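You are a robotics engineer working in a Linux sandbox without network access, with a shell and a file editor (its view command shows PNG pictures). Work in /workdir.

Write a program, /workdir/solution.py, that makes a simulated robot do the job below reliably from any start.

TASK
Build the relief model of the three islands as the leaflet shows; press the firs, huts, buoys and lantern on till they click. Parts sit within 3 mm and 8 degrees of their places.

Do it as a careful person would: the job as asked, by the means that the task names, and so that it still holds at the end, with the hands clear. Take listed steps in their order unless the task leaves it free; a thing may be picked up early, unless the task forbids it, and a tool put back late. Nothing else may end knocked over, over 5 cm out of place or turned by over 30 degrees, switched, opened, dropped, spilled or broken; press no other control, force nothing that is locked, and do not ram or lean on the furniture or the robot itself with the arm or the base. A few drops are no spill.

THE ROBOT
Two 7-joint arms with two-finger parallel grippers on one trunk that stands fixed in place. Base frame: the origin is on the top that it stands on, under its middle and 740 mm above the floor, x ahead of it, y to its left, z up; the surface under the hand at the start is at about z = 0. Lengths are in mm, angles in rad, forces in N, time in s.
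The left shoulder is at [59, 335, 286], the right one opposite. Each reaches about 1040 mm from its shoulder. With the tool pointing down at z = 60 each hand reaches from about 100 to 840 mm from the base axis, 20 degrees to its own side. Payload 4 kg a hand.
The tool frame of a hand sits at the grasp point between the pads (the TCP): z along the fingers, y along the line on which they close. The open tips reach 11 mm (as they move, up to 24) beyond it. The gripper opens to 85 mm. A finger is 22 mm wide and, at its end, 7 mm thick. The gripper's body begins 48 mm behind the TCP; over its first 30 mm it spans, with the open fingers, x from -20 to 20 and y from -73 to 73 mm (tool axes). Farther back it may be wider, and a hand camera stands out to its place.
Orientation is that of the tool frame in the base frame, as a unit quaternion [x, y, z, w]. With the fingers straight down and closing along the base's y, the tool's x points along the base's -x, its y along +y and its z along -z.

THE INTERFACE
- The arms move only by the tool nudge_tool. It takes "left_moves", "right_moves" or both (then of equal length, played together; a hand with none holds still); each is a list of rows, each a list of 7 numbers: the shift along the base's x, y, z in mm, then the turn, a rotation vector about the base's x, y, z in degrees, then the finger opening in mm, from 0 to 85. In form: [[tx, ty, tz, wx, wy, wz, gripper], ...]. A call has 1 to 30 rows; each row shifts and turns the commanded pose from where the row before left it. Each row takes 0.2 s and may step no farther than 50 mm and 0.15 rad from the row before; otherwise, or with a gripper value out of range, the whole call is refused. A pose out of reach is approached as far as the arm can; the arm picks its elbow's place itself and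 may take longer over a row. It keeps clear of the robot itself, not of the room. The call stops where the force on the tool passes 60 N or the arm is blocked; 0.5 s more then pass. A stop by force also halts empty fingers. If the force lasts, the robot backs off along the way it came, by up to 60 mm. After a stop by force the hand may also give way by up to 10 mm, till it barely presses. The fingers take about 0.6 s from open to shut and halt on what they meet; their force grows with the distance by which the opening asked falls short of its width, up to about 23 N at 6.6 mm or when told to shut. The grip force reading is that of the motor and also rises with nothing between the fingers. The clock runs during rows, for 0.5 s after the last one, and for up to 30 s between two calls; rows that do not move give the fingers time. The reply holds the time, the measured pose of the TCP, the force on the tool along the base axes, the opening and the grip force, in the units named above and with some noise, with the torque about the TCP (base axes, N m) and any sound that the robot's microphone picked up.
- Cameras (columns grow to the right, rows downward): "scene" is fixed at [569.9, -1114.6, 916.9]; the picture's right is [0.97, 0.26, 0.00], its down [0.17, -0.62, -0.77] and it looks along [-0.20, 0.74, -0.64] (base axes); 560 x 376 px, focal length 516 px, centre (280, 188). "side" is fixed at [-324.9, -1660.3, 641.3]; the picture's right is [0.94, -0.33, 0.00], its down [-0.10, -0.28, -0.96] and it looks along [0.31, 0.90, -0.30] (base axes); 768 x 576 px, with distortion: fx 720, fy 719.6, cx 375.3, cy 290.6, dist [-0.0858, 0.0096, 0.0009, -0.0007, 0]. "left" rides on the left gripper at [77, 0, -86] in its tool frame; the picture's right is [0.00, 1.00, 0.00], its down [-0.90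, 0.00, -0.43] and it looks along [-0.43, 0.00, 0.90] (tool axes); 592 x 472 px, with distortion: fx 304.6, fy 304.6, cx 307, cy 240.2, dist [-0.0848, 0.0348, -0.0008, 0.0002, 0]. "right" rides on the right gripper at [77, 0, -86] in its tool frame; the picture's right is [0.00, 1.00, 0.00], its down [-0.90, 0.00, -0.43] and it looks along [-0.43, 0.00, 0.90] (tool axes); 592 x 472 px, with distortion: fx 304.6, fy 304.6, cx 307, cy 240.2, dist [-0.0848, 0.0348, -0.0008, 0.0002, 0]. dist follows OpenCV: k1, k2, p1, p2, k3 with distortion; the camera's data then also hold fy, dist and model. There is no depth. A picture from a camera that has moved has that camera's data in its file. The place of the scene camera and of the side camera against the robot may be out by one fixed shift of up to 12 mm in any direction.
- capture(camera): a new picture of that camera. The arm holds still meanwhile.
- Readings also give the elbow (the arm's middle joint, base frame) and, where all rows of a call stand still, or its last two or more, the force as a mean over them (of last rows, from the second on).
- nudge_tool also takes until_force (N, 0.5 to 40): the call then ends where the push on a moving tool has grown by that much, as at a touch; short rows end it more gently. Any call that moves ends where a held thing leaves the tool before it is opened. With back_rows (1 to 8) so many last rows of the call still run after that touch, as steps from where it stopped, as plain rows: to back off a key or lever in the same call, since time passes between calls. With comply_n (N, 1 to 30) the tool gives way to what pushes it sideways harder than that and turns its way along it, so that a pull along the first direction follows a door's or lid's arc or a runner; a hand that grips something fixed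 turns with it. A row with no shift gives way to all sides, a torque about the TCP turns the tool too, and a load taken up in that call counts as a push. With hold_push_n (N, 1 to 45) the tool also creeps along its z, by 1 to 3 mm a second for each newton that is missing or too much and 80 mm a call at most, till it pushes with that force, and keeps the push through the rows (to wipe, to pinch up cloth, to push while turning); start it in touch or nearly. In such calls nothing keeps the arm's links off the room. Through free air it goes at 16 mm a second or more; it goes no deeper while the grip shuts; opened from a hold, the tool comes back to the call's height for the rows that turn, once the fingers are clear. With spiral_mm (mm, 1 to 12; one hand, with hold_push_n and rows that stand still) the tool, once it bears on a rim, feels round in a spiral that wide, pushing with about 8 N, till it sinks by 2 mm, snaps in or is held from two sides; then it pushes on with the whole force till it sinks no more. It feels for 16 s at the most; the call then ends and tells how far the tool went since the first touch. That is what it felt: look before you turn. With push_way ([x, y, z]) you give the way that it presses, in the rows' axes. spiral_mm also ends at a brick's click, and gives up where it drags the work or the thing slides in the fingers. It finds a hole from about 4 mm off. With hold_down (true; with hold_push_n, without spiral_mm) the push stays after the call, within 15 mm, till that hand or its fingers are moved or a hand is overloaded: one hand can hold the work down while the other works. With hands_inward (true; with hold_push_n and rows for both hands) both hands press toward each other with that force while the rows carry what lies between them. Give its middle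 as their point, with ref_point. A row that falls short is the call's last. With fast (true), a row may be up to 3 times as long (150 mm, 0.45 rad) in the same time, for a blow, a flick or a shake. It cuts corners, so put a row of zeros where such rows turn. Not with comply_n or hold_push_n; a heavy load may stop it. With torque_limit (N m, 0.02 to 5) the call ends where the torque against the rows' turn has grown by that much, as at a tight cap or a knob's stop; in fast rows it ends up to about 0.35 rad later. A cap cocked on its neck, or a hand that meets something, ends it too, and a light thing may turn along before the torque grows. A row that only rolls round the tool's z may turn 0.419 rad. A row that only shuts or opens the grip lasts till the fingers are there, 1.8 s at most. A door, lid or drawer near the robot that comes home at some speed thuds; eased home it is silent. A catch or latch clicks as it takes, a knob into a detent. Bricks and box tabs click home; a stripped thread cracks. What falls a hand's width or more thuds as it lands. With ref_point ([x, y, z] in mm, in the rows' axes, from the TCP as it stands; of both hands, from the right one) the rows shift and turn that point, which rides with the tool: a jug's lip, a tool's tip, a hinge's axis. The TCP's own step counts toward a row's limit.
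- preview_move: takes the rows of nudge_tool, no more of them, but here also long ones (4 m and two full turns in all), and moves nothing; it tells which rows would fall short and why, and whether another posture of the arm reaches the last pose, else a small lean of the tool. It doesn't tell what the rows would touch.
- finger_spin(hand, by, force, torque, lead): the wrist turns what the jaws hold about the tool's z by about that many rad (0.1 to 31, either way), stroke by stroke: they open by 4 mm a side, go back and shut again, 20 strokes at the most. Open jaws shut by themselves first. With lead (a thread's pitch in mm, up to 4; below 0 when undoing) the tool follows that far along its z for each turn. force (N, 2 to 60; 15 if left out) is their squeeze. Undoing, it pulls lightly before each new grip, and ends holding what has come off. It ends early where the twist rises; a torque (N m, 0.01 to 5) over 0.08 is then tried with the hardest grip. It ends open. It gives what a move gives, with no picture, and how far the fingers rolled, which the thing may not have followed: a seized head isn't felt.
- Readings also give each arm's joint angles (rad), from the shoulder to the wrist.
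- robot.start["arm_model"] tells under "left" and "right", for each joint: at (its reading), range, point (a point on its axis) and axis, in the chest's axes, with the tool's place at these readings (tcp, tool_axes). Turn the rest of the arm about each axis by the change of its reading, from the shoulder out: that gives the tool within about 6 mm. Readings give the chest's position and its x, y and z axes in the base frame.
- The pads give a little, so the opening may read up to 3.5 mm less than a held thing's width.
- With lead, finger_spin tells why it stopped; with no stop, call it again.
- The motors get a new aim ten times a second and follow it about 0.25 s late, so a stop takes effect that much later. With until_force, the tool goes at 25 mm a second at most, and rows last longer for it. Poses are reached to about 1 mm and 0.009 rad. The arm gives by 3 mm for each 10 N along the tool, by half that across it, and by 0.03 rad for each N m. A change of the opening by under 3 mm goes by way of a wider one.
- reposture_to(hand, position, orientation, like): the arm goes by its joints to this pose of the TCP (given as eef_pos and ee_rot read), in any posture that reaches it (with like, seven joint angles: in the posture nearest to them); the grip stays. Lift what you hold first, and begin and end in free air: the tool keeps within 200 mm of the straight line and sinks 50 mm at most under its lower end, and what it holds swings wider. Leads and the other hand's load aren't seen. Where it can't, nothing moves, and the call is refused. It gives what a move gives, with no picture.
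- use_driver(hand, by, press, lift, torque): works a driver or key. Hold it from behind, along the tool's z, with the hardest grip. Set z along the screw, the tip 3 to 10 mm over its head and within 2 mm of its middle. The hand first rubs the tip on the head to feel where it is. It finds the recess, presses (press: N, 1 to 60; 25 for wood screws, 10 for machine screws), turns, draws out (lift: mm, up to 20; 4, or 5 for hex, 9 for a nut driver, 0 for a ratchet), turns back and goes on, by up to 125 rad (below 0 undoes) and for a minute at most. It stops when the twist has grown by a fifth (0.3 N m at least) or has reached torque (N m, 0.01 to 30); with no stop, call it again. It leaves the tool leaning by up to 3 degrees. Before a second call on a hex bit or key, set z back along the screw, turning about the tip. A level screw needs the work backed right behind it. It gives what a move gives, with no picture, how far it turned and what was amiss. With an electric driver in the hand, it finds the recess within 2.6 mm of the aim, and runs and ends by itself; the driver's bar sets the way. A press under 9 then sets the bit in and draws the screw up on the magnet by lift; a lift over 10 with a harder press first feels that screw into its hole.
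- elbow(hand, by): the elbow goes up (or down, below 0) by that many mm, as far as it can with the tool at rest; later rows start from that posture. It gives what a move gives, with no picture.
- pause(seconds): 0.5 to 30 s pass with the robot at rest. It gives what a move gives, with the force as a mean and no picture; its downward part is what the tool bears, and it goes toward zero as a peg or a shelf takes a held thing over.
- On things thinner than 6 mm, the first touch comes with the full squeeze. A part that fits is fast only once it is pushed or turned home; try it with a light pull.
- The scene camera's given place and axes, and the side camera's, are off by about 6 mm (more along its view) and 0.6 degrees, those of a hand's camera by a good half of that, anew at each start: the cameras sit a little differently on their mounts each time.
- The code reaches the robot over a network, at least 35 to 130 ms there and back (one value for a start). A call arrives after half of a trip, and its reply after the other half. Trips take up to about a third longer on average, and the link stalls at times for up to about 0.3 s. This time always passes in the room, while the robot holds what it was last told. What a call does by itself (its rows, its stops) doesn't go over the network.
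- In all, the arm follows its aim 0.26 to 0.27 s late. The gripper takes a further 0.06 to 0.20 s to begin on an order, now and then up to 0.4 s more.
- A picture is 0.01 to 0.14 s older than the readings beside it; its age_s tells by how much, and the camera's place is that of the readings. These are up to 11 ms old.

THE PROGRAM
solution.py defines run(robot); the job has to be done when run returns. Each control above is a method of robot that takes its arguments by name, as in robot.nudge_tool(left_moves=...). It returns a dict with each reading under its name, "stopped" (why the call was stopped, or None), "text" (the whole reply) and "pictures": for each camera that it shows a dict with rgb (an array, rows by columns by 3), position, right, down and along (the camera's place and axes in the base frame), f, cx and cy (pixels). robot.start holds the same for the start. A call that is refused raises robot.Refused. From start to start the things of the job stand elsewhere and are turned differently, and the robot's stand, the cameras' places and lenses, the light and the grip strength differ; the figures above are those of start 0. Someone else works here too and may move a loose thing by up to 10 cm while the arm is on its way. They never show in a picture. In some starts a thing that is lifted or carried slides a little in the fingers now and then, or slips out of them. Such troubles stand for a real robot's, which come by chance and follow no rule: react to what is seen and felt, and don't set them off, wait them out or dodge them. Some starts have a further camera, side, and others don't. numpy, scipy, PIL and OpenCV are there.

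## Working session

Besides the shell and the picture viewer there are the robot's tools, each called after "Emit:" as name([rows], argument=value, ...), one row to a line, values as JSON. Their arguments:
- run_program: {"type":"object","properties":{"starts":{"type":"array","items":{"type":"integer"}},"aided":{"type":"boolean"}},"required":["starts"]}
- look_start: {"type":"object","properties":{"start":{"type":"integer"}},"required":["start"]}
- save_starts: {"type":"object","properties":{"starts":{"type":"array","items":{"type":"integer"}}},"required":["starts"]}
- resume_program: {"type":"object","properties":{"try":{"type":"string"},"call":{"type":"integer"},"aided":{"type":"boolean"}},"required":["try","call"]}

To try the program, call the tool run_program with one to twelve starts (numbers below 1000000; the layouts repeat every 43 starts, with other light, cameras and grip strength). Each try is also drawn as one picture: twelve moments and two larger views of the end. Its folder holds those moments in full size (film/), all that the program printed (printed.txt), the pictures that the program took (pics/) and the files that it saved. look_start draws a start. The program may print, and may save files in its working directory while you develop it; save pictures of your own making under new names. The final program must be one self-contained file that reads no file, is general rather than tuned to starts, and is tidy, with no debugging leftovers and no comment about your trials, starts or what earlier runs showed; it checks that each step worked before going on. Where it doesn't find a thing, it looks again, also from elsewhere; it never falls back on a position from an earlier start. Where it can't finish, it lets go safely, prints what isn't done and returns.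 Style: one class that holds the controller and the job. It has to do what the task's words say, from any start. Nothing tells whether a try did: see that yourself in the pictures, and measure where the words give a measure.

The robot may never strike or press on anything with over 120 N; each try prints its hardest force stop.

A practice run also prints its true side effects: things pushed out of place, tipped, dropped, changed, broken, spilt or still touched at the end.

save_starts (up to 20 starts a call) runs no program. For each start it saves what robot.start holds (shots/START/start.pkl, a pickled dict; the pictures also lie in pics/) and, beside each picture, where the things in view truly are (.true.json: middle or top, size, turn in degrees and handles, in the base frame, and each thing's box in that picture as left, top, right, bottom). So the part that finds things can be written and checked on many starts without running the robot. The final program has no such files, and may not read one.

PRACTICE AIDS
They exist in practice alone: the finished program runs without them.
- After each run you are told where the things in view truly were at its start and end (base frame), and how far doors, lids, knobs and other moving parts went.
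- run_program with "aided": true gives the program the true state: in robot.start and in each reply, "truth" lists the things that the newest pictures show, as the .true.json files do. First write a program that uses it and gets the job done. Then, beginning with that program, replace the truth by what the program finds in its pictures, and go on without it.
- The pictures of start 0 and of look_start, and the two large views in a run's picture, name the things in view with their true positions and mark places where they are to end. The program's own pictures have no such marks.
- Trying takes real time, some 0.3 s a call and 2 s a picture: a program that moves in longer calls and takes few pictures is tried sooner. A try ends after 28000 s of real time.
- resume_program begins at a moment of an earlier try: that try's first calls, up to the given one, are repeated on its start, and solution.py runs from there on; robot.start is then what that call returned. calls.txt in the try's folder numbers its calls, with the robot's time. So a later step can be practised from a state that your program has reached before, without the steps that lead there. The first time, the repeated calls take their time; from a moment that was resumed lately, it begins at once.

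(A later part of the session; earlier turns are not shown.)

```bash
cd /workdir; python3 -c "
import json,cv2,numpy as np,pickle
for s in [40,41,42,43,44,45,55,86,98]:
    d=json.load(open(f'shots/{s}/pics/000_scene.true.json'))
    print(s,' | '.join('%s %d,%d y%d'%(''.join(w[:3] for w in t['name'].split()[:2]),t['centre'][0],t['centre'][1],t['yaw']) for t in d['things']))
for s in list(range(46))+[55,86,98]:
    d=pickle.load(open(f'shots/{s}/start.pkl','rb'))
    b=json.load(open(f'shots/{s}/pics/000_scene.true.json'))['things'][0]
    print(s,b['centre'],d['left_eef_pos'],d['right_eef_pos'],d['left_ee_rot'],d['chest position'],d['arm_model']['left']['point'][0],d['arm_model']['right']['point'][0],d['pictures']['left']['f'],d['pictures']['right']['f'],d['pictures']['left']['rgb'].shape,list(d['pictures']))
"
```

```text
40 blusea 341,-223 y-92 | lonsan 276,-488 y59 | lonmea 495,-208 y-93 | lonfor 146,-115 y-39 | lonhil 65,106 y53 | rousan 488,132 y133 | roumea 557,-484 y-15 | rouroc 434,-472 y169 | ovasan 484,-60 y-91 | ovamea 500,-344 y-97 | ligtow 46,-461 y3 | oramod 309,38 y102 | purmod 360,-49 y174 | modfir 151,-485 y-20 | modfir 407,0 y151 | modfir 317,-633 y111
41 blusea 275,54 y-90 | lonsan 218,-202 y-89 | lonmea 447,17 y-92 | lonfor 86,41 y-88 | lonhil 64,191 y-113 | rousan 181,316 y-162 | roumea 319,-200 y76 | rouroc 148,-192 y81 | ovasan 432,180 y-80 | ovamea 471,-297 y-121 | ligtow 114,-416 y-83 | oramod 102,513 y87 | purmod 368,318 y-142 | modfir 139,-58 y-53 | modfir 300,313 y-169 | modfir 410,-130 y-116
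42 blusea 332,-120 y-90 | lonsan 342,-551 y-111 | lonmea 498,-123 y-91 | lonfor 546,211 y-130 | lonhil 344,117 y71 | rousan 213,208 y-55 | roumea 135,-420 y-80 | rouroc 116,-184 y68 | ovasan 488,37 y-97 | ovamea 414,-336 y-118 | ligtow 308,-430 y-169 | oramod 403,224 y10 | purmod 465,146 y114 | modfir 324,-314 y-144 | modfir 128,188 y109 | modfir 273,-343 y-153
43 blusea 295,-132 y-91 | lonsan 247,-394 y-85 | lonmea 457,-125 y-87 | lonfor 133,38 y-138 | lonhil 412,180 y-4 | rousan 286,107 y-150 | roumea 88,-206 y-112 | rouroc 451,-293 y-77 | ovasan 456,53 y-84 | ovamea 446,-487 y-140 | ligtow 138,-370 y-104 | oramod 306,299 y165 | purmod 86,160 y-105 | modfir 332,-450 y-133 | modfir 211,235 y-165 | modfir 355,-382 y135
44 blusea 344,-30 y-91 | lonsan 312,-413 y-4 | lonmea 489,-31 y-91 | lonfor 315,160 y175 | lonhil 504,382 y34 | rousan 80,207 y27 | roumea 304,-253 y-98 | rouroc 551,-265 y-6 | ovasan 487,133 y-94 | ovamea 485,-169 y-94 | ligtow 191,-402 y-12 | oramod 490,224 y-19 | purmod 224,160 y57 | modfir 402,-243 y-150 | modfir 190,282 y130 | modfir 532,-409 y43
45 blusea 345,-204 y-90 | lonsan 281,-657 y-35 | lonmea 491,-217 y-92 | lonfor 531,80 y-9 | lonhil 135,135 y-100 | rousan 346,51 y179 | roumea 260,-524 y15 | rouroc 463,-496 y143 | ovasan 487,-47 y-87 | ovamea 232,-409 y-173 | ligtow 391,-393 y151 | oramod 158,-282 y153 | purmod 210,-41 y84 | modfir 382,-524 y129 | modfir 249,90 y106 | modfir 407,-624 y-93
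55 blusea 333,-725 y-92 | lonsan 349,-980 y179 | lonmea 491,-715 y-85 | lonfor 153,-446 y-20 | lonhil 379,-292 y-41 | rousan 83,-653 y57 | roumea 209,-1117 y130 | rouroc 543,-1013 y-43 | ovasan 487,-555 y-89 | ovamea 379,-1160 y-76 | ligtow 45,-963 y168 | oramod 186,-326 y-121 | purmod 352,-386 y-134 | modfir 151,-829 y-59 | modfir 374,-467 y164 | modfir 474,-1005 y171
86 blusea 295,-132 y-91 | lonsan 247,-394 y-85 | lonmea 457,-125 y-87 | lonfor 133,38 y-138 | lonhil 412,180 y-4 | rousan 286,107 y-150 | roumea 88,-206 y-112 | rouroc 451,-293 y-77 | ovasan 456,53 y-84 | ovamea 446,-487 y-140 | ligtow 138,-370 y-104 | oramod 306,299 y165 | purmod 86,160 y-105 | modfir 332,-450 y-133 | modfir 211,235 y-165 | modfir 355,-382 y135
98 blusea 333,-726 y-92 | lonsan 349,-980 y179 | lonmea 490,-715 y-86 | lonfor 153,-446 y-20 | lonhil 379,-292 y-41 | rousan 83,-653 y57 | roumea 208,-1117 y130 | rouroc 542,-1013 y-43 | ovasan 487,-555 y-89 | ovamea 378,-1160 y-76 | ligtow 44,-963 y168 | oramod 185,-326 y-121 | purmod 352,-386 y-134 | modfir 151,-829 y-59 | modfir 374,-467 y164 | modfir 473,-1006 y171
0 [295.0, -132.0, 52.0] [428.9, 165.8, 341.6] [438.8, -137.6, 282.8] [0.001, 1.0, 0.0, 0.0] [-0.0, -0.1, 285.7] [60.0, 330.0, -128.3] [60.0, -330.0, -128.3] 304.6 304.6 (472, 592, 3) ['scene', 'right', 'left', 'side']
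1 [344.0, -30.0, 52.0] [358.5, 288.0, 369.2] [376.3, -4.5, 328.5] [0.0, 1.0, 0.0, 0.0] [-0.0, 0.1, 285.9] [60.0, 330.0, -128.3] [60.0, -330.0, -128.3] 304.6 304.6 (472, 592, 3) ['scene', 'right', 'left', 'side']
2 [345.0, -204.0, 52.0] [458.0, 42.1, 370.2] [474.7, -488.5, 319.4] [0.0, 1.0, 0.0, 0.0] [0.2, -0.0, 285.9] [60.0, 330.0, -128.3] [60.0, -330.0, -128.3] 304.6 304.6 (472, 592, 3) ['scene', 'right', 'left', 'side']
3 [338.0, -226.0, 52.0] [459.4, 14.7, 388.1] [327.2, -323.1, 386.3] [0.001, 1.0, 0.0, 0.0] [-0.1, 0.1, 285.7] [60.0, 330.0, -128.3] [60.0, -330.0, -128.3] 304.6 304.6 (472, 592, 3) ['scene', 'right', 'left', 'side']
4 [332.0, -120.0, 52.0] [358.9, 113.0, 369.0] [517.0, -371.2, 307.4] [0.0, 1.0, 0.0, 0.0] [-0.0, 0.2, 285.8] [60.0, 330.0, -128.3] [60.0, -330.0, -128.3] 304.6 304.6 (472, 592, 3) ['scene', 'right', 'left', 'side']
5 [322.0, -219.0, 52.0] [453.1, 77.8, 328.8] [346.6, -302.2, 382.7] [0.0, 1.0, 0.0, 0.0] [0.0, 0.1, 285.9] [60.0, 330.0, -128.3] [60.0, -330.0, -128.3] 304.6 304.6 (472, 592, 3) ['scene', 'right', 'left', 'side']
6 [330.0, -104.0, 52.0] [358.9, 112.6, 386.0] [415.9, -196.4, 329.6] [0.0, 1.0, 0.0, 0.0] [0.0, -0.0, 285.7] [60.0, 330.0, -128.3] [60.0, -330.0, -128.3] 304.6 304.6 (472, 592, 3) ['scene', 'right', 'left', 'side']
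7 [314.0, -530.0, 52.0] [455.6, -58.9, 386.9] [62.0, -676.4, 344.0] [0.0, 1.0, 0.0, -0.001] [-0.0, -0.0, 285.7] [60.0, 330.0, -128.3] [60.0, -330.0, -128.3] 304.6 304.6 (472, 592, 3) ['scene', 'right', 'left', 'side']
8 [336.0, -222.0, 52.0] [543.1, 15.5, 292.2] [374.5, -266.8, 318.4] [0.0, 1.0, 0.0, 0.0] [-0.1, 0.3, 285.8] [60.0, 330.0, -128.3] [60.0, -330.0, -128.3] 304.6 304.6 (472, 592, 3) ['scene', 'right', 'left', 'side']
9 [332.0, -20.0, 52.0] [426.1, 336.9, 388.4] [375.0, -27.9, 303.0] [0.001, 1.0, 0.0, 0.001] [-0.0, -0.1, 285.8] [60.0, 330.0, -128.3] [60.0, -330.0, -128.3] 304.6 304.6 (472, 592, 3) ['scene', 'right', 'left', 'side']
10 [332.0, -320.0, 52.0] [539.7, -63.3, 288.2] [468.8, -588.6, 281.9] [0.0, 1.0, 0.0, 0.0] [-0.1, -0.0, 285.9] [60.0, 330.0, -128.3] [60.0, -330.0, -128.3] 304.6 304.6 (472, 592, 3) ['scene', 'right', 'left', 'side']
11 [246.0, 63.0, 52.0] [465.2, 591.4, 284.4] [451.5, 86.6, 324.2] [0.001, 1.0, 0.0, 0.0] [0.0, 0.2, 285.9] [60.0, 330.0, -128.3] [60.0, -330.0, -128.3] 304.6 304.6 (472, 592, 3) ['scene', 'right', 'left', 'side']
12 [333.0, -726.0, 52.0] [541.5, -44.2, 298.1] [61.8, -676.5, 322.3] [0.0, 1.0, 0.0, 0.0] [0.0, -0.0, 285.6] [60.0, 330.0, -128.3] [60.0, -330.0, -128.3] 304.6 304.6 (472, 592, 3) ['scene', 'right', 'left', 'side']
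13 [305.0, -110.0, 52.0] [456.9, 52.7, 367.8] [381.6, -257.2, 378.1] [0.0, 1.0, 0.0, 0.0] [-0.1, -0.1, 285.9] [60.0, 330.0, -128.3] [60.0, -330.0, -128.3] 304.6 304.6 (472, 592, 3) ['scene', 'right', 'left', 'side']
14 [326.0, -106.0, 52.0] [430.7, 160.7, 343.3] [347.1, -145.0, 388.7] [0.0, 1.0, 0.0, 0.0] [-0.0, 0.0, 285.8] [60.0, 330.0, -128.3] [60.0, -330.0, -128.3] 304.6 304.6 (472, 592, 3) ['scene', 'right', 'left', 'side']
15 [248.0, -449.0, 52.0] [455.7, -61.4, 372.3] [69.4, -805.4, 299.6] [0.0, 1.0, 0.0, 0.0] [0.0, 0.0, 286.0] [60.0, 330.0, -128.3] [60.0, -330.0, -128.3] 304.6 304.6 (472, 592, 3) ['scene', 'right', 'left', 'side']
16 [335.0, 11.0, 52.0] [463.6, 283.3, 346.7] [372.4, -52.3, 322.0] [0.0, 1.0, 0.0, 0.0] [-0.1, -0.1, 286.0] [60.0, 330.0, -128.3] [60.0, -330.0, -128.3] 304.6 304.6 (472, 592, 3) ['scene', 'right', 'left', 'side']
17 [332.0, -220.0, 52.0] [456.9, 51.6, 380.7] [436.1, -450.4, 373.3] [0.0, 1.0, 0.0, 0.0] [-0.1, -0.0, 285.3] [60.0, 330.0, -128.3] [60.0, -330.0, -128.3] 304.6 304.6 (472, 592, 3) ['scene', 'right', 'left', 'side']
18 [332.0, -620.0, 52.0] [458.4, -36.7, 385.2] [62.3, -677.0, 316.7] [0.0, 1.0, 0.0, 0.0] [0.0, 0.2, 285.7] [60.0, 330.0, -128.3] [60.0, -330.0, -128.3] 304.6 304.6 (472, 592, 3) ['scene', 'right', 'left', 'side']
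19 [258.0, -513.0, 52.0] [459.3, -23.3, 390.4] [414.7, -488.1, 304.6] [0.001, 1.0, 0.0, 0.0] [0.1, -0.1, 285.7] [60.0, 330.0, -128.3] [60.0, -330.0, -128.3] 304.6 304.6 (472, 592, 3) ['scene', 'right', 'left', 'side']
20 [343.0, -212.0, 52.0] [458.3, 32.4, 389.1] [430.0, -333.2, 316.1] [0.0, 1.0, 0.0, 0.0] [0.1, -0.3, 285.8] [60.0, 330.0, -128.3] [60.0, -330.0, -128.3] 304.6 304.6 (472, 592, 3) ['scene', 'right', 'left', 'side']
21 [328.0, -318.0, 52.0] [538.5, -73.0, 312.2] [455.8, -608.2, 306.9] [0.0, 1.0, 0.0, 0.0] [-0.1, 0.1, 285.7] [60.0, 330.0, -128.3] [60.0, -330.0, -128.3] 304.6 304.6 (472, 592, 3) ['scene', 'right', 'left', 'side']
22 [343.0, 97.0, 52.0] [410.4, 630.6, 316.2] [373.2, 48.3, 356.2] [0.0, 1.0, 0.0, 0.0] [0.0, 0.1, 285.7] [60.0, 330.0, -128.3] [60.0, -330.0, -128.3] 304.6 304.6 (472, 592, 3) ['scene', 'right', 'left', 'side']
23 [332.0, -420.0, 52.0] [454.8, -67.9, 389.6] [364.9, -510.1, 343.2] [0.0, 1.0, 0.0, 0.0] [-0.1, 0.2, 285.7] [60.0, 330.0, -128.3] [60.0, -330.0, -128.3] 304.6 304.6 (472, 592, 3) ['scene', 'right', 'left', 'side']
24 [271.0, -170.0, 52.0] [444.8, 116.5, 329.8] [452.8, -300.8, 322.2] [0.001, 1.0, 0.0, 0.0] [-0.1, -0.0, 285.8] [60.0, 330.0, -128.3] [60.0, -330.0, -128.3] 304.6 304.6 (472, 592, 3) ['scene', 'right', 'left', 'side']
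25 [338.0, -26.0, 52.0] [407.5, 213.4, 301.7] [365.7, -87.1, 343.9] [0.0, 1.0, 0.0, 0.0] [0.0, -0.1, 285.8] [60.0, 330.0, -128.3] [60.0, -330.0, -128.3] 304.6 304.6 (472, 592, 3) ['scene', 'right', 'left', 'side']
26 [308.0, -323.0, 52.0] [458.7, -31.1, 389.4] [361.0, -464.1, 367.6] [0.001, 1.0, 0.0, 0.0] [-0.0, 0.2, 285.7] [60.0, 330.0, -128.3] [60.0, -330.0, -128.3] 304.6 304.6 (472, 592, 3) ['scene', 'right', 'left', 'side']
27 [337.0, -23.0, 52.0] [500.5, 377.7, 341.3] [363.0, -98.9, 386.7] [0.001, 1.0, 0.0, 0.0] [0.0, -0.0, 285.8] [60.0, 330.0, -128.3] [60.0, -330.0, -128.3] 304.6 304.6 (472, 592, 3) ['scene', 'right', 'left', 'side']
28 [282.0, 30.0, 52.0] [420.3, 539.4, 321.9] [375.9, 16.3, 308.1] [0.0, 1.0, 0.0, 0.0] [0.1, -0.2, 285.8] [60.0, 330.0, -128.3] [60.0, -330.0, -128.3] 304.6 304.6 (472, 592, 3) ['scene', 'right', 'left', 'side']
29 [315.0, -11.0, 52.0] [503.0, 471.5, 288.7] [369.5, -71.0, 337.1] [0.0, 1.0, 0.0, 0.0] [0.1, 0.1, 285.9] [60.0, 330.0, -128.3] [60.0, -330.0, -128.3] 304.6 304.6 (472, 592, 3) ['scene', 'right', 'left', 'side']
30 [325.0, -311.0, 52.0] [539.0, -69.5, 292.2] [397.3, -575.9, 296.6] [0.0, 1.0, 0.0, 0.0] [0.0, -0.0, 285.8] [60.0, 330.0, -128.3] [60.0, -330.0, -128.3] 304.6 304.6 (472, 592, 3) ['scene', 'right', 'left', 'side']
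31 [269.0, -52.0, 52.0] [509.1, 366.0, 291.8] [374.2, -38.0, 345.3] [0.0, 1.0, 0.0, 0.0] [-0.2, -0.2, 285.9] [60.0, 330.0, -128.3] [60.0, -330.0, -128.3] 304.6 304.6 (472, 592, 3) ['scene', 'right', 'left', 'side']
32 [332.0, -120.0, 52.0] [496.0, 222.3, 289.2] [432.0, -157.8, 320.3] [0.0, 1.0, 0.0, 0.0] [0.0, -0.1, 285.8] [60.0, 330.0, -128.3] [60.0, -330.0, -128.3] 304.6 304.6 (472, 592, 3) ['scene', 'right', 'left', 'side']
33 [334.0, 85.0, 52.0] [412.4, 544.7, 304.3] [375.9, -9.5, 340.4] [0.0, 1.0, 0.0, 0.0] [-0.0, 0.1, 285.9] [60.0, 330.0, -128.3] [60.0, -330.0, -128.3] 304.6 304.6 (472, 592, 3) ['scene', 'right', 'left', 'side']
34 [332.0, -420.0, 52.0] [455.6, -60.2, 375.9] [61.8, -676.9, 383.6] [0.0, 1.0, 0.0, 0.0] [0.1, -0.0, 285.9] [60.0, 330.0, -128.3] [60.0, -330.0, -128.3] 304.6 304.6 (472, 592, 3) ['scene', 'right', 'left', 'side']
35 [337.0, 70.0, 52.0] [327.5, 322.8, 383.0] [374.2, -40.7, 373.1] [0.0, 1.0, 0.0, 0.0] [0.3, -0.1, 285.9] [60.0, 330.0, -128.3] [60.0, -330.0, -128.3] 304.6 304.6 (472, 592, 3) ['scene', 'right', 'left', 'side']
36 [323.0, -119.0, 52.0] [331.3, 178.2, 383.4] [358.0, -115.5, 362.8] [0.0, 1.0, 0.0, 0.0] [0.1, -0.2, 285.8] [60.0, 330.0, -128.3] [60.0, -330.0, -128.3] 304.6 304.6 (472, 592, 3) ['scene', 'right', 'left', 'side']
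37 [282.0, -270.0, 52.0] [458.4, -35.9, 371.4] [521.5, -494.6, 291.9] [0.001, 1.0, 0.0, 0.0] [0.1, 0.1, 285.9] [60.0, 330.0, -128.3] [60.0, -330.0, -128.3] 304.6 304.6 (472, 592, 3) ['scene', 'right', 'left', 'side']
38 [320.0, -123.0, 52.0] [415.6, 197.5, 369.4] [397.9, -230.9, 380.6] [0.0, 1.0, 0.0, 0.001] [0.0, 0.1, 285.8] [60.0, 330.0, -128.3] [60.0, -330.0, -128.3] 304.6 304.6 (472, 592, 3) ['scene', 'right', 'left', 'side']
39 [332.0, -220.0, 52.0] [361.1, 105.5, 377.0] [413.3, -201.5, 389.1] [0.0, 1.0, 0.0, 0.0] [-0.1, -0.1, 285.8] [60.0, 330.0, -128.3] [60.0, -330.0, -128.3] 304.6 304.6 (472, 592, 3) ['scene', 'right', 'left', 'side']
40 [341.0, -223.0, 52.0] [543.2, 8.0, 312.4] [478.1, -409.7, 343.8] [0.0, 1.0, 0.0, 0.0] [-0.1, -0.0, 285.9] [60.0, 330.0, -128.3] [60.0, -330.0, -128.3] 304.6 304.6 (472, 592, 3) ['scene', 'right', 'left', 'side']
41 [275.0, 54.0, 52.0] [436.2, 565.2, 329.1] [376.1, 8.7, 381.2] [0.0, 1.0, 0.0, 0.0] [-0.1, -0.1, 285.8] [60.0, 330.0, -128.3] [60.0, -330.0, -128.3] 304.6 304.6 (472, 592, 3) ['scene', 'right', 'left', 'side']
42 [332.0, -120.0, 52.0] [411.2, 205.5, 354.0] [478.6, -257.6, 331.4] [0.0, 1.0, 0.0, 0.0] [0.1, -0.1, 285.8] [60.0, 330.0, -128.3] [60.0, -330.0, -128.3] 304.6 304.6 (472, 592, 3) ['scene', 'right', 'left', 'side']
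43 [295.0, -132.0, 52.0] [432.9, 154.8, 323.3] [412.7, -203.0, 353.6] [0.001, 1.0, 0.0, 0.0] [-0.0, 0.0, 285.9] [60.0, 330.0, -128.3] [60.0, -330.0, -128.3] 304.6 304.6 (472, 592, 3) ['scene', 'right', 'left', 'side']
44 [344.0, -30.0, 52.0] [433.0, 328.3, 372.7] [454.5, -68.0, 288.1] [0.001, 1.0, 0.0, 0.001] [0.1, 0.1, 285.7] [60.0, 330.0, -128.3] [60.0, -330.0, -128.3] 304.6 304.6 (472, 592, 3) ['scene', 'right', 'left', 'side']
45 [345.0, -204.0, 52.0] [459.8, 2.3, 389.8] [381.4, -461.7, 354.0] [0.0, 1.0, 0.0, 0.0] [-0.0, -0.0, 285.8] [60.0, 330.0, -128.3] [60.0, -330.0, -128.3] 304.6 304.6 (472, 592, 3) ['scene', 'right', 'left', 'side']
55 [333.0, -725.0, 52.0] [459.2, -22.8, 366.9] [62.2, -676.8, 359.3] [0.0, 1.0, 0.0, 0.0] [0.0, -0.1, 285.7] [60.0, 330.0, -128.3] [60.0, -330.0, -128.3] 304.6 304.6 (472, 592, 3) ['scene', 'right', 'left', 'side']
86 [295.0, -132.0, 52.0] [500.8, 211.5, 304.7] [434.0, -152.5, 307.3] [0.0, 1.0, 0.0, 0.0] [-0.1, -0.1, 285.7] [60.0, 330.0, -128.3] [60.0, -330.0, -128.3] 304.6 304.6 (472, 592, 3) ['scene', 'right', 'left', 'side']
98 [333.0, -726.0, 52.0] [457.6, -45.0, 389.2] [62.1, -677.0, 309.1] [0.0, 1.0, 0.0, 0.0] [-0.0, -0.0, 285.9] [60.0, 330.0, -128.3] [60.0, -330.0, -128.3] 304.6 304.6 (472, 592, 3) ['scene', 'right', 'left', 'side']
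```

```bash
cd /workdir; cat > dev/lib0.py <<'EOF'
import numpy as np, time, os
from scipy.spatial.transform import Rotation as Rot
DOWN=np.array([[-1,0,0],[0,1,0],[0,0,-1.]])
class A:
    def __init__(s,robot):
        s.r=robot; s.last=robot.start
        s.p={h:np.array(robot.start[h+'_eef_pos'],float) for h in('left','right')}
        s.R={h:Rot.from_quat(robot.start[h+'_ee_rot']).as_matrix() for h in('left','right')}
        s.g={h:85 for h in('left','right')}
    def go(s,h,p=None,R=None,g=None,step=45,hold=0,**kw):
        p=s.p[h] if p is None else np.array(p,float); R=s.R[h] if R is None else R
        g=s.g[h] if g is None else g
        d=p-s.p[h]; w=Rot.from_matrix(R@s.R[h].T).as_rotvec()
        n=int(max(1,np.ceil(np.linalg.norm(d)/step),np.ceil(np.linalg.norm(w)/0.14)))
        rows=[list(d/n)+list(np.degrees(w/n))+[g]]*n+[[0]*6+[g]]*hold
        while rows:
            s.last=s.r.nudge_tool(**{h+'_moves':[[float(v) for v in r] for r in rows[:30]]},**kw); rows=rows[30:]
        s.p[h]=p;s.R[h]=R;s.g[h]=g
        print(h,'to',p.round(1),'got',s.last[h+'_eef_pos'],s.last[h+'_ee_rot'],s.last['stopped'],s.last['clock'],s.last[h+'_ft_force'],s.last[h+'_width'])
        return s.last
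def ori(yaw=0,pitch=0):
    return Rot.from_euler('z',yaw,degrees=True).as_matrix()@Rot.from_euler('y',-pitch,degrees=True).as_matrix()@DOWN
EOF
cat > solution.py <<'EOF'
import sys,os,time
sys.path.insert(0,'/workdir/dev')
from lib0 import *
def run(robot):
    print(os.getcwd(), [a for a in dir(robot) if not a.startswith('_')])
    a=A(robot)
    r=a.go('left',[350,420,350])
    print(r['text']); print(list(r['pictures']))
    R=ori(0,34)
    n=np.array([-0.866,0,0.5]); u=np.array([0.5,0,0.866])
    for row,v in enumerate([235,150,60]):
        ys=[90,0,-90,-190]
        for y in (ys if row%2==0 else ys[::-1]):
            c=np.array([540,y,0])+u*(v+25)+n*165
            a.go('right',c-R@np.array([77,0,-86.]),R)
            t=time.time(); r=robot.capture(camera='right'); print(time.time()-t)
    print(r['text'])
    R=ori(0,-25)
    a.go('right',[330,-130,260],R)
    r=robot.capture(camera='right')
    a.go('right',[300,-130,170],R)
    r=robot.capture(camera='right')
EOF
```

```text
(no output)
```

Emit:
run_program(starts=[0], aided=true)

```text
start 0: the program ran to its end; ended at 27 s after 29 calls; force stops 0; side effects: none; picture: runs/004_start0/film.png
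truly, at the start (base frame, mm): blue sea board middle [295.0, -132.0, 52.0], turned -91.0 degrees; long sand layer middle [247.0, -394.0, 6.0], turned -85.0 degrees; long meadow layer middle [457.0, -125.0, 6.0], turned -87.0 degrees; long forest layer middle [133.0, 38.0, 6.0], turned -138.0 degrees; long hilltop layer middle [412.0, 180.0, 6.0], turned -4.0 degrees; round sand layer middle [286.0, 107.0, 6.0], turned -150.0 degrees; round meadow layer middle [88.0, -206.0, 6.0], turned -112.0 degrees; round rock layer middle [451.0, -293.0, 6.0], turned -77.0 degrees; oval sand layer middle [456.0, 53.0, 6.0], turned -84.0 degrees; oval meadow layer middle [446.0, -487.0, 6.0], turned -140.0 degrees; lighthouse tower middle [138.0, -370.0, 22.0], turned -104.0 degrees; orange model boat middle [306.0, 299.0, 10.0], turned 165.0 degrees; purple model boat middle [86.0, 160.0, 10.0], turned -105.0 degrees; model fir middle [332.0, -450.0, 19.0], turned -133.0 degrees; model fir middle [211.0, 235.0, 19.0], turned -165.0 degrees; model fir middle [355.0, -382.0, 19.0], turned 135.0 degrees
truly, at the end (base frame, mm): blue sea board middle [295.0, -132.0, 52.0], turned -91.0 degrees; long sand layer middle [247.0, -394.0, 6.0], turned -85.0 degrees; long meadow layer middle [457.0, -125.0, 6.0], turned -87.0 degrees; long forest layer middle [133.0, 38.0, 6.0], turned -138.0 degrees; long hilltop layer middle [412.0, 180.0, 6.0], turned -4.0 degrees; round sand layer middle [286.0, 107.0, 6.0], turned -150.0 degrees; round meadow layer middle [88.0, -206.0, 6.0], turned -112.0 degrees; round rock layer middle [451.0, -293.0, 6.0], turned -77.0 degrees; oval sand layer middle [456.0, 53.0, 6.0], turned -84.0 degrees; oval meadow layer middle [446.0, -487.0, 6.0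], turned -140.0 degrees; lighthouse tower middle [138.0, -370.0, 22.0], turned -104.0 degrees; orange model boat middle [306.0, 299.0, 10.0], turned 165.0 degrees; purple model boat middle [86.0, 160.0, 10.0], turned -105.0 degrees; model fir middle [332.0, -450.0, 19.0], turned -133.0 degrees; model fir middle [211.0, 235.0, 19.0], turned -165.0 degrees; model fir middle [355.0, -382.0, 19.0], turned 135.0 degrees
0.5]
left_moment: [0.0, -0.01, 0.01]
left_width: 85.4
left_grip_force: 0.0
left_joint angles: [-1.632, 0.356, -1.73, 1.712, 0.347, 1.489, 3.005]
left_elbow: [39.4, 471.4, 681.5]
right_eef_pos: [438.8, -137.8, 282.7]
right_ee_rot: [0.001, 1.0, 0.001, 0.0]
right_ft_force: [0.3, 0.1, 0.0]
right_moment: [0.0, 0.01, 0.04]
right_width: 85.2
right_grip_force: 0.0
right_joint angles: [-0.009, 0.379, -0.674, 1.56, 0.243, 1.288, 2.44]
right_elbow: [209.7, -340.4, 678.5]
left joints allow a turn about the tool's z of: [0.873, -6.283]
chest position: [-0.0, -0.1, 285.7]
chest axes: [[1.0, 0.0, 0.0], [0.0, 1.0, 0.0], [0.0, 0.0, 1.0]]
[]
right to [639.   90.  279.4] got [639.4, 89.9, 279.4] [0.002, 0.958, -0.003, 0.288] None 4.9 [0.6, -1.0, -0.6] 85.2
0.8492043018341064
right to [639.    0.  279.4] got [638.7, -0.8, 277.7] [0.001, 0.957, -0.001, 0.291] None 6.8 [-0.2, 0.3, -0.2] 85.2
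0.7270669937133789
right to [639.  -90.  279.4] got [641.7, -89.5, 275.0] [0.001, 0.956, -0.001, 0.292] None 8.8 [0.0, 0.4, 0.0] 85.2
0.8076677322387695
right to [ 639.  -190.   279.4] got [638.1, -188.9, 278.4] [0.001, 0.956, 0.0, 0.292] None 10.3 [0.0, -0.4, -0.4] 85.2
0.8554134368896484
right to [ 596.5 -190.   205.8] got [595.1, -185.9, 203.8] [0.001, 0.956, -0.001, 0.293] None 11.4 [-1.3, 0.3, -0.5] 85.2
0.7353978157043457
right to [596.5 -90.  205.8] got [598.0, -92.0, 206.2] [0.001, 0.956, -0.001, 0.293] None 13.5 [0.0, 0.5, 0.1] 85.2
0.6851146221160889
right to [596.5   0.  205.8] got [594.9, 1.1, 207.9] [0.001, 0.957, -0.001, 0.291] None 14.8 [-0.2, 0.7, 0.8] 85.2
0.7455413341522217
right to [596.5  90.  205.8] got [592.9, 89.5, 205.8] [0.002, 0.957, -0.003, 0.292] None 16.0 [0.4, -0.1, -0.7] 85.2
0.883190393447876
right to [551.5  90.  127.9] got [550.9, 91.6, 128.4] [0.001, 0.957, -0.001, 0.291] None 17.9 [0.8, -1.0, -0.4] 85.2
0.9991664886474609
right to [551.5   0.  127.9] got [549.9, 0.7, 129.0] [0.0, 0.956, 0.001, 0.292] None 19.0 [-0.1, -1.2, 1.1] 85.2
0.775712251663208
right to [551.5 -90.  127.9] got [552.4, -90.1, 128.7] [0.0, 0.956, 0.001, 0.292] None 20.1 [-0.3, -0.1, 0.2] 85.2
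0.756096363067627
right to [ 551.5 -190.   127.9] got [550.3, -188.2, 128.3] [0.001, 0.956, 0.0, 0.292] None 21.5 [0.2, -0.4, -0.4] 85.2
0.8229672908782959
taken
right to [ 330. -130.  260.] got [333.8, -128.7, 260.1] [-0.002, 0.977, 0.0, -0.213] None 25.1 [-0.7, -0.2, 0.5] 85.2
right to [ 300. -130.  170.] got [301.0, -128.1, 168.1] [-0.001, 0.976, -0.001, -0.218] None 26.4 [0.4, 0.6, 0.2] 85.2
```

```bash
cd /workdir; ls runs/004_start0 runs/004_start0/pics; head -12 runs/004_start0/printed.txt; cat runs/004_start0/calls.txt | head -8; python3 -c "
import cv2,glob,numpy as np
fs=sorted(glob.glob('runs/004_start0/pics/*right.png'))
print(fs)
ims=[cv2.imread(f)[::-1,::-1] for f in fs if '000_' not in f]
cv2.imwrite('view/a.png',np.vstack([np.hstack(ims[0:4]),np.hstack(ims[4:8][::-1]),np.hstack(ims[8:12])]))
"
```

```text
runs/004_start0:
calls.txt
film
film.png
pics
printed.txt
solution.py

runs/004_start0/pics:
000_left.json
000_left.png
000_right.json
000_right.png
000_scene.json
000_scene.png
000_side.json
000_side.png
003_right.json
003_right.png
006_right.json
006_right.png
008_right.json
008_right.png
011_right.json
011_right.png
013_right.json
013_right.png
015_right.json
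015_right.png
017_right.json
017_right.png
020_right.json
020_right.png
022_right.json
022_right.png
024_right.json
024_right.png
026_right.json
026_right.png
029_right.json
029_right.png
031_right.json
031_right.png
033_right.json
033_right.png
/workdir/runs/004_start0 ['Refused', 'start']
left to [350. 420. 350.] got [349.6, 419.0, 350.6] [0.0, 1.0, -0.003, 0.002] None 2.9 [0.8, 0.5, -0.5] 85.4
clock: 2.9
left_eef_pos: [349.6, 419.0, 350.6]
left_ee_rot: [0.0, 1.0, -0.003, 0.002]
left_ft_force: [0.8, 0.5, -0.5]
left_moment: [0.0, -0.01, 0.01]
left_width: 85.4
left_grip_force: 0.0
left_joint angles: [-1.632, 0.356, -1.73, 1.712, 0.347, 1.489, 3.005]
left_elbow: [39.4, 471.4, 681.5]
right_eef_pos: [438.8, -137.8, 282.7]
1 2.9 s nudge_tool
2 4.9 s nudge_tool
3 5.0 s capture
4 6.8 s nudge_tool
5 7.0 s capture
6 8.8 s nudge_tool
7 8.9 s capture
8 10.3 s nudge_tool
['runs/004_start0/pics/000_right.png', 'runs/004_start0/pics/003_right.png', 'runs/004_start0/pics/006_right.png', 'runs/004_start0/pics/008_right.png', 'runs/004_start0/pics/011_right.png', 'runs/004_start0/pics/013_right.png', 'runs/004_start0/pics/015_right.png', 'runs/004_start0/pics/017_right.png', 'runs/004_start0/pics/020_right.png', 'runs/004_start0/pics/022_right.png', 'runs/004_start0/pics/024_right.png', 'runs/004_start0/pics/026_right.png', 'runs/004_start0/pics/029_right.png', 'runs/004_start0/pics/031_right.png', 'runs/004_start0/pics/033_right.png']
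```

View /workdir/view/a.png

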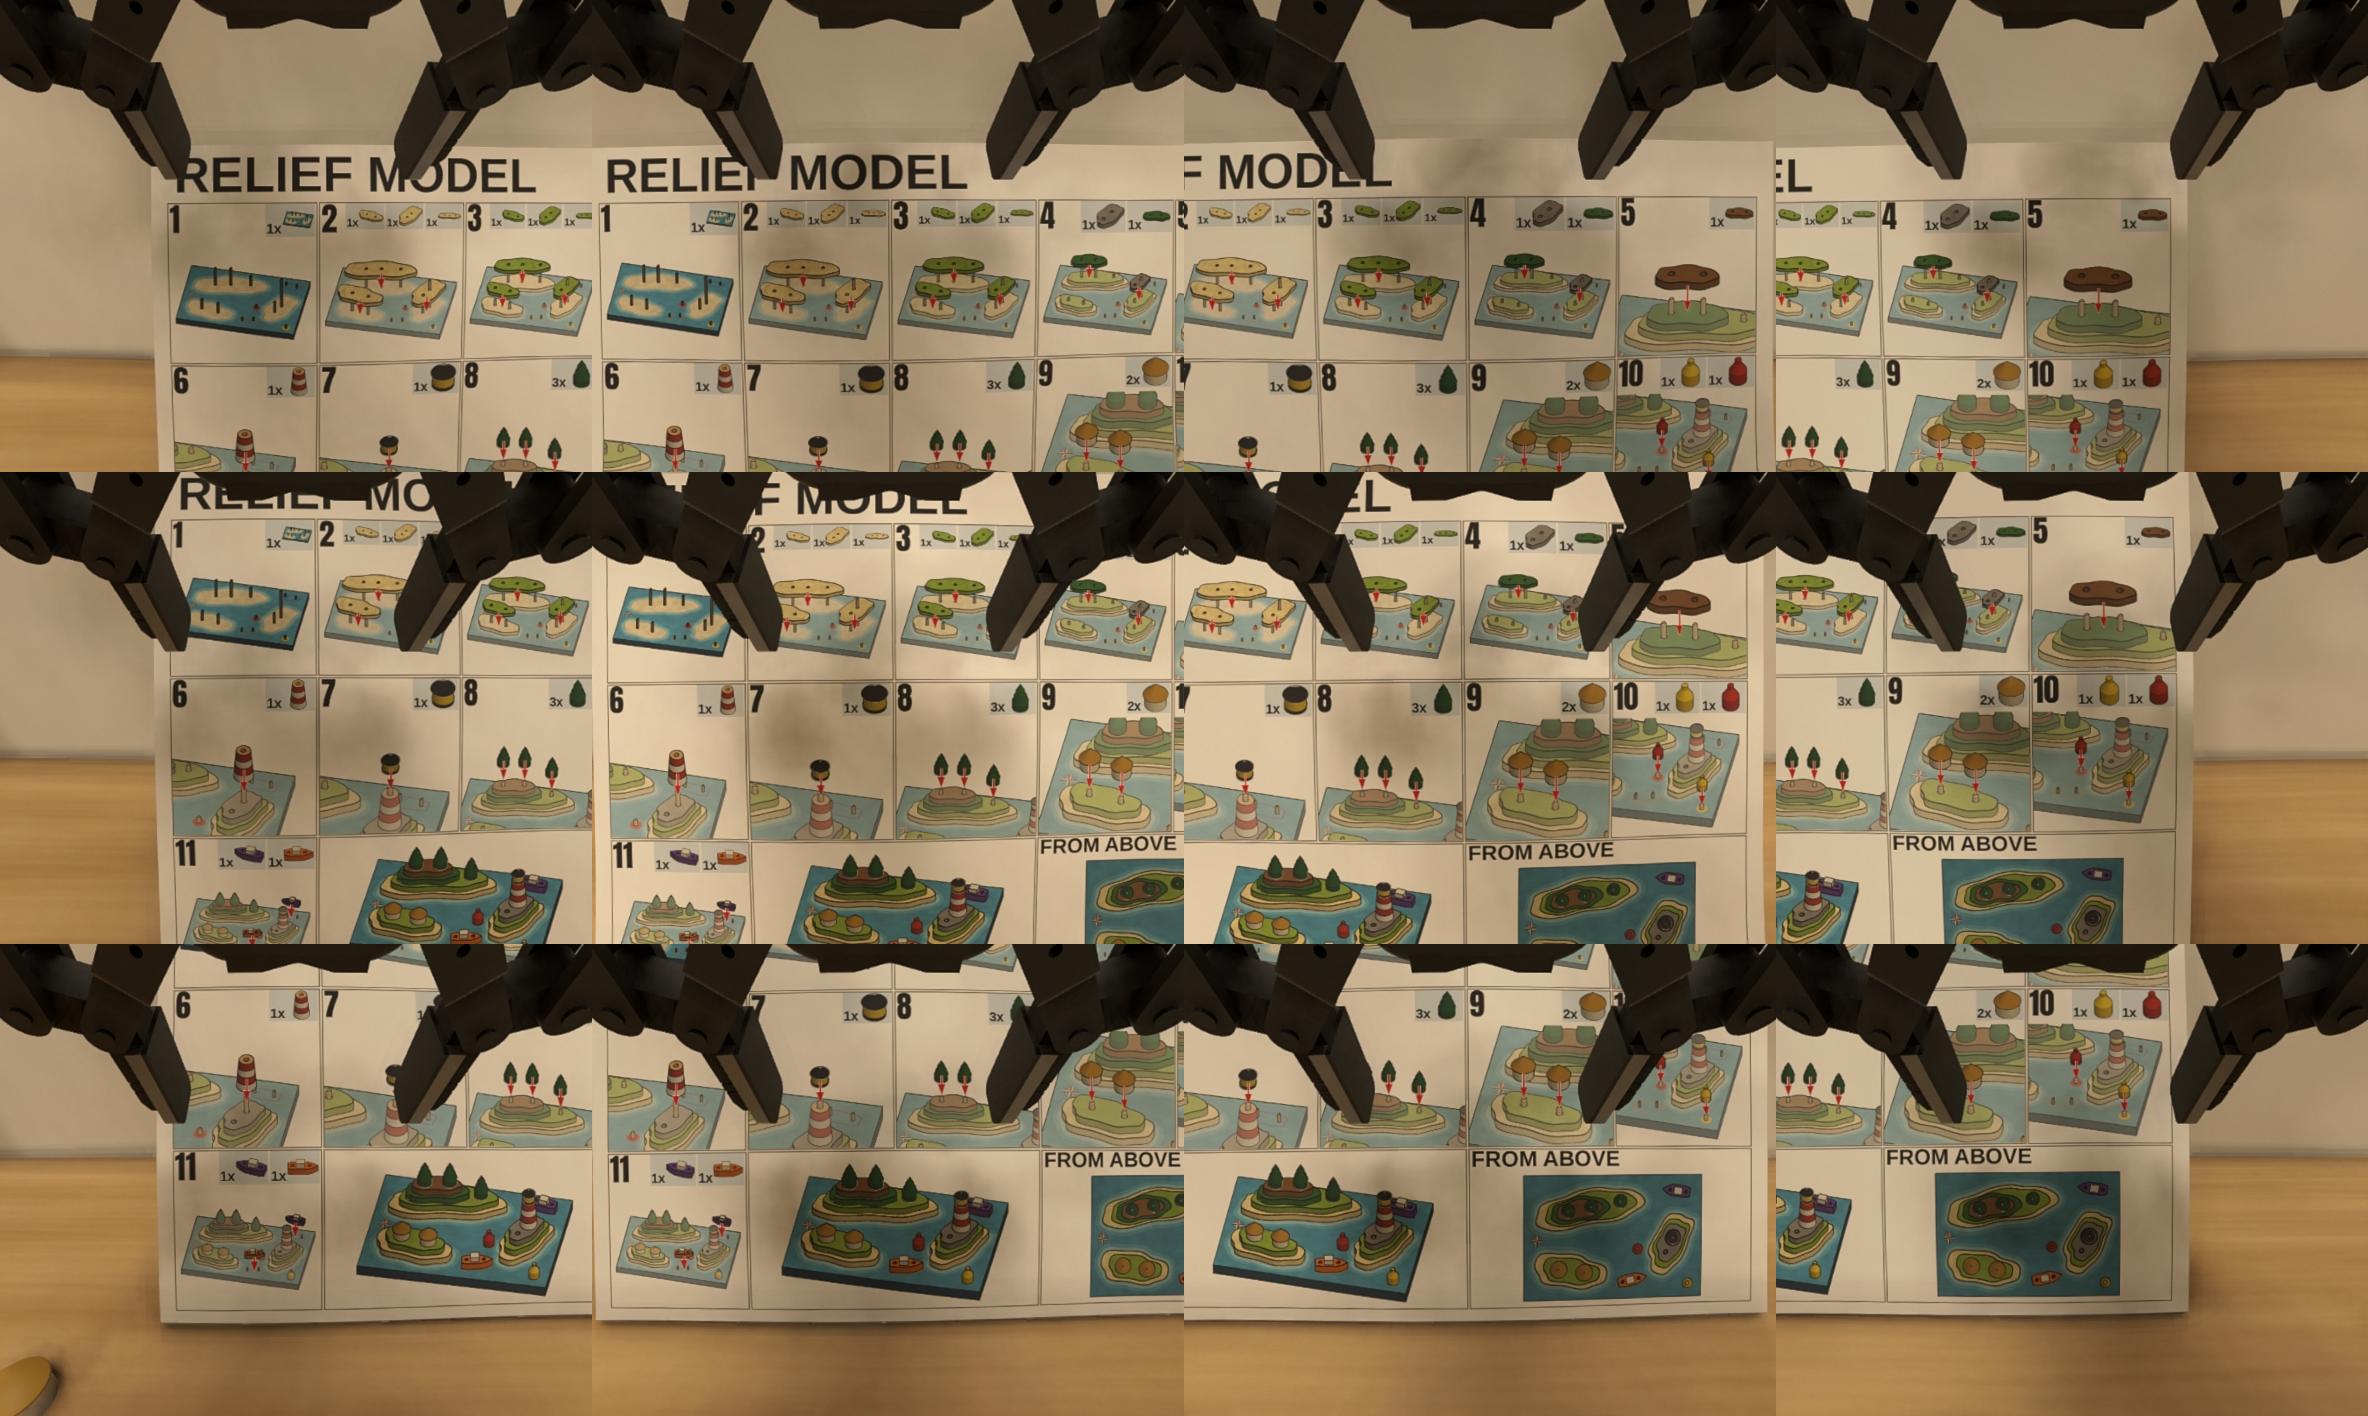

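```bash
cd /workdir; python3 -c "
import cv2,glob,numpy as np
L=lambda n:cv2.imread(f'runs/004_start0/pics/{n:03d}_right.png')[::-1,::-1]
a=cv2.resize(L(26)[200:370,20:540],None,fx=3.5,fy=3.5,interpolation=cv2.INTER_CUBIC)
b=cv2.resize(L(24)[40:210,20:540],None,fx=3.5,fy=3.5,interpolation=cv2.INTER_CUBIC)
cv2.imwrite('view/a.png',np.clip(np.vstack([a,b])*1.4,0,255).astype(np.uint8))
cv2.imwrite('view/b.png',cv2.resize(np.hstack([L(31),L(33)]),None,fx=1.6,fy=1.6,interpolation=cv2.INTER_CUBIC))
"
```

```text
(no output)
```

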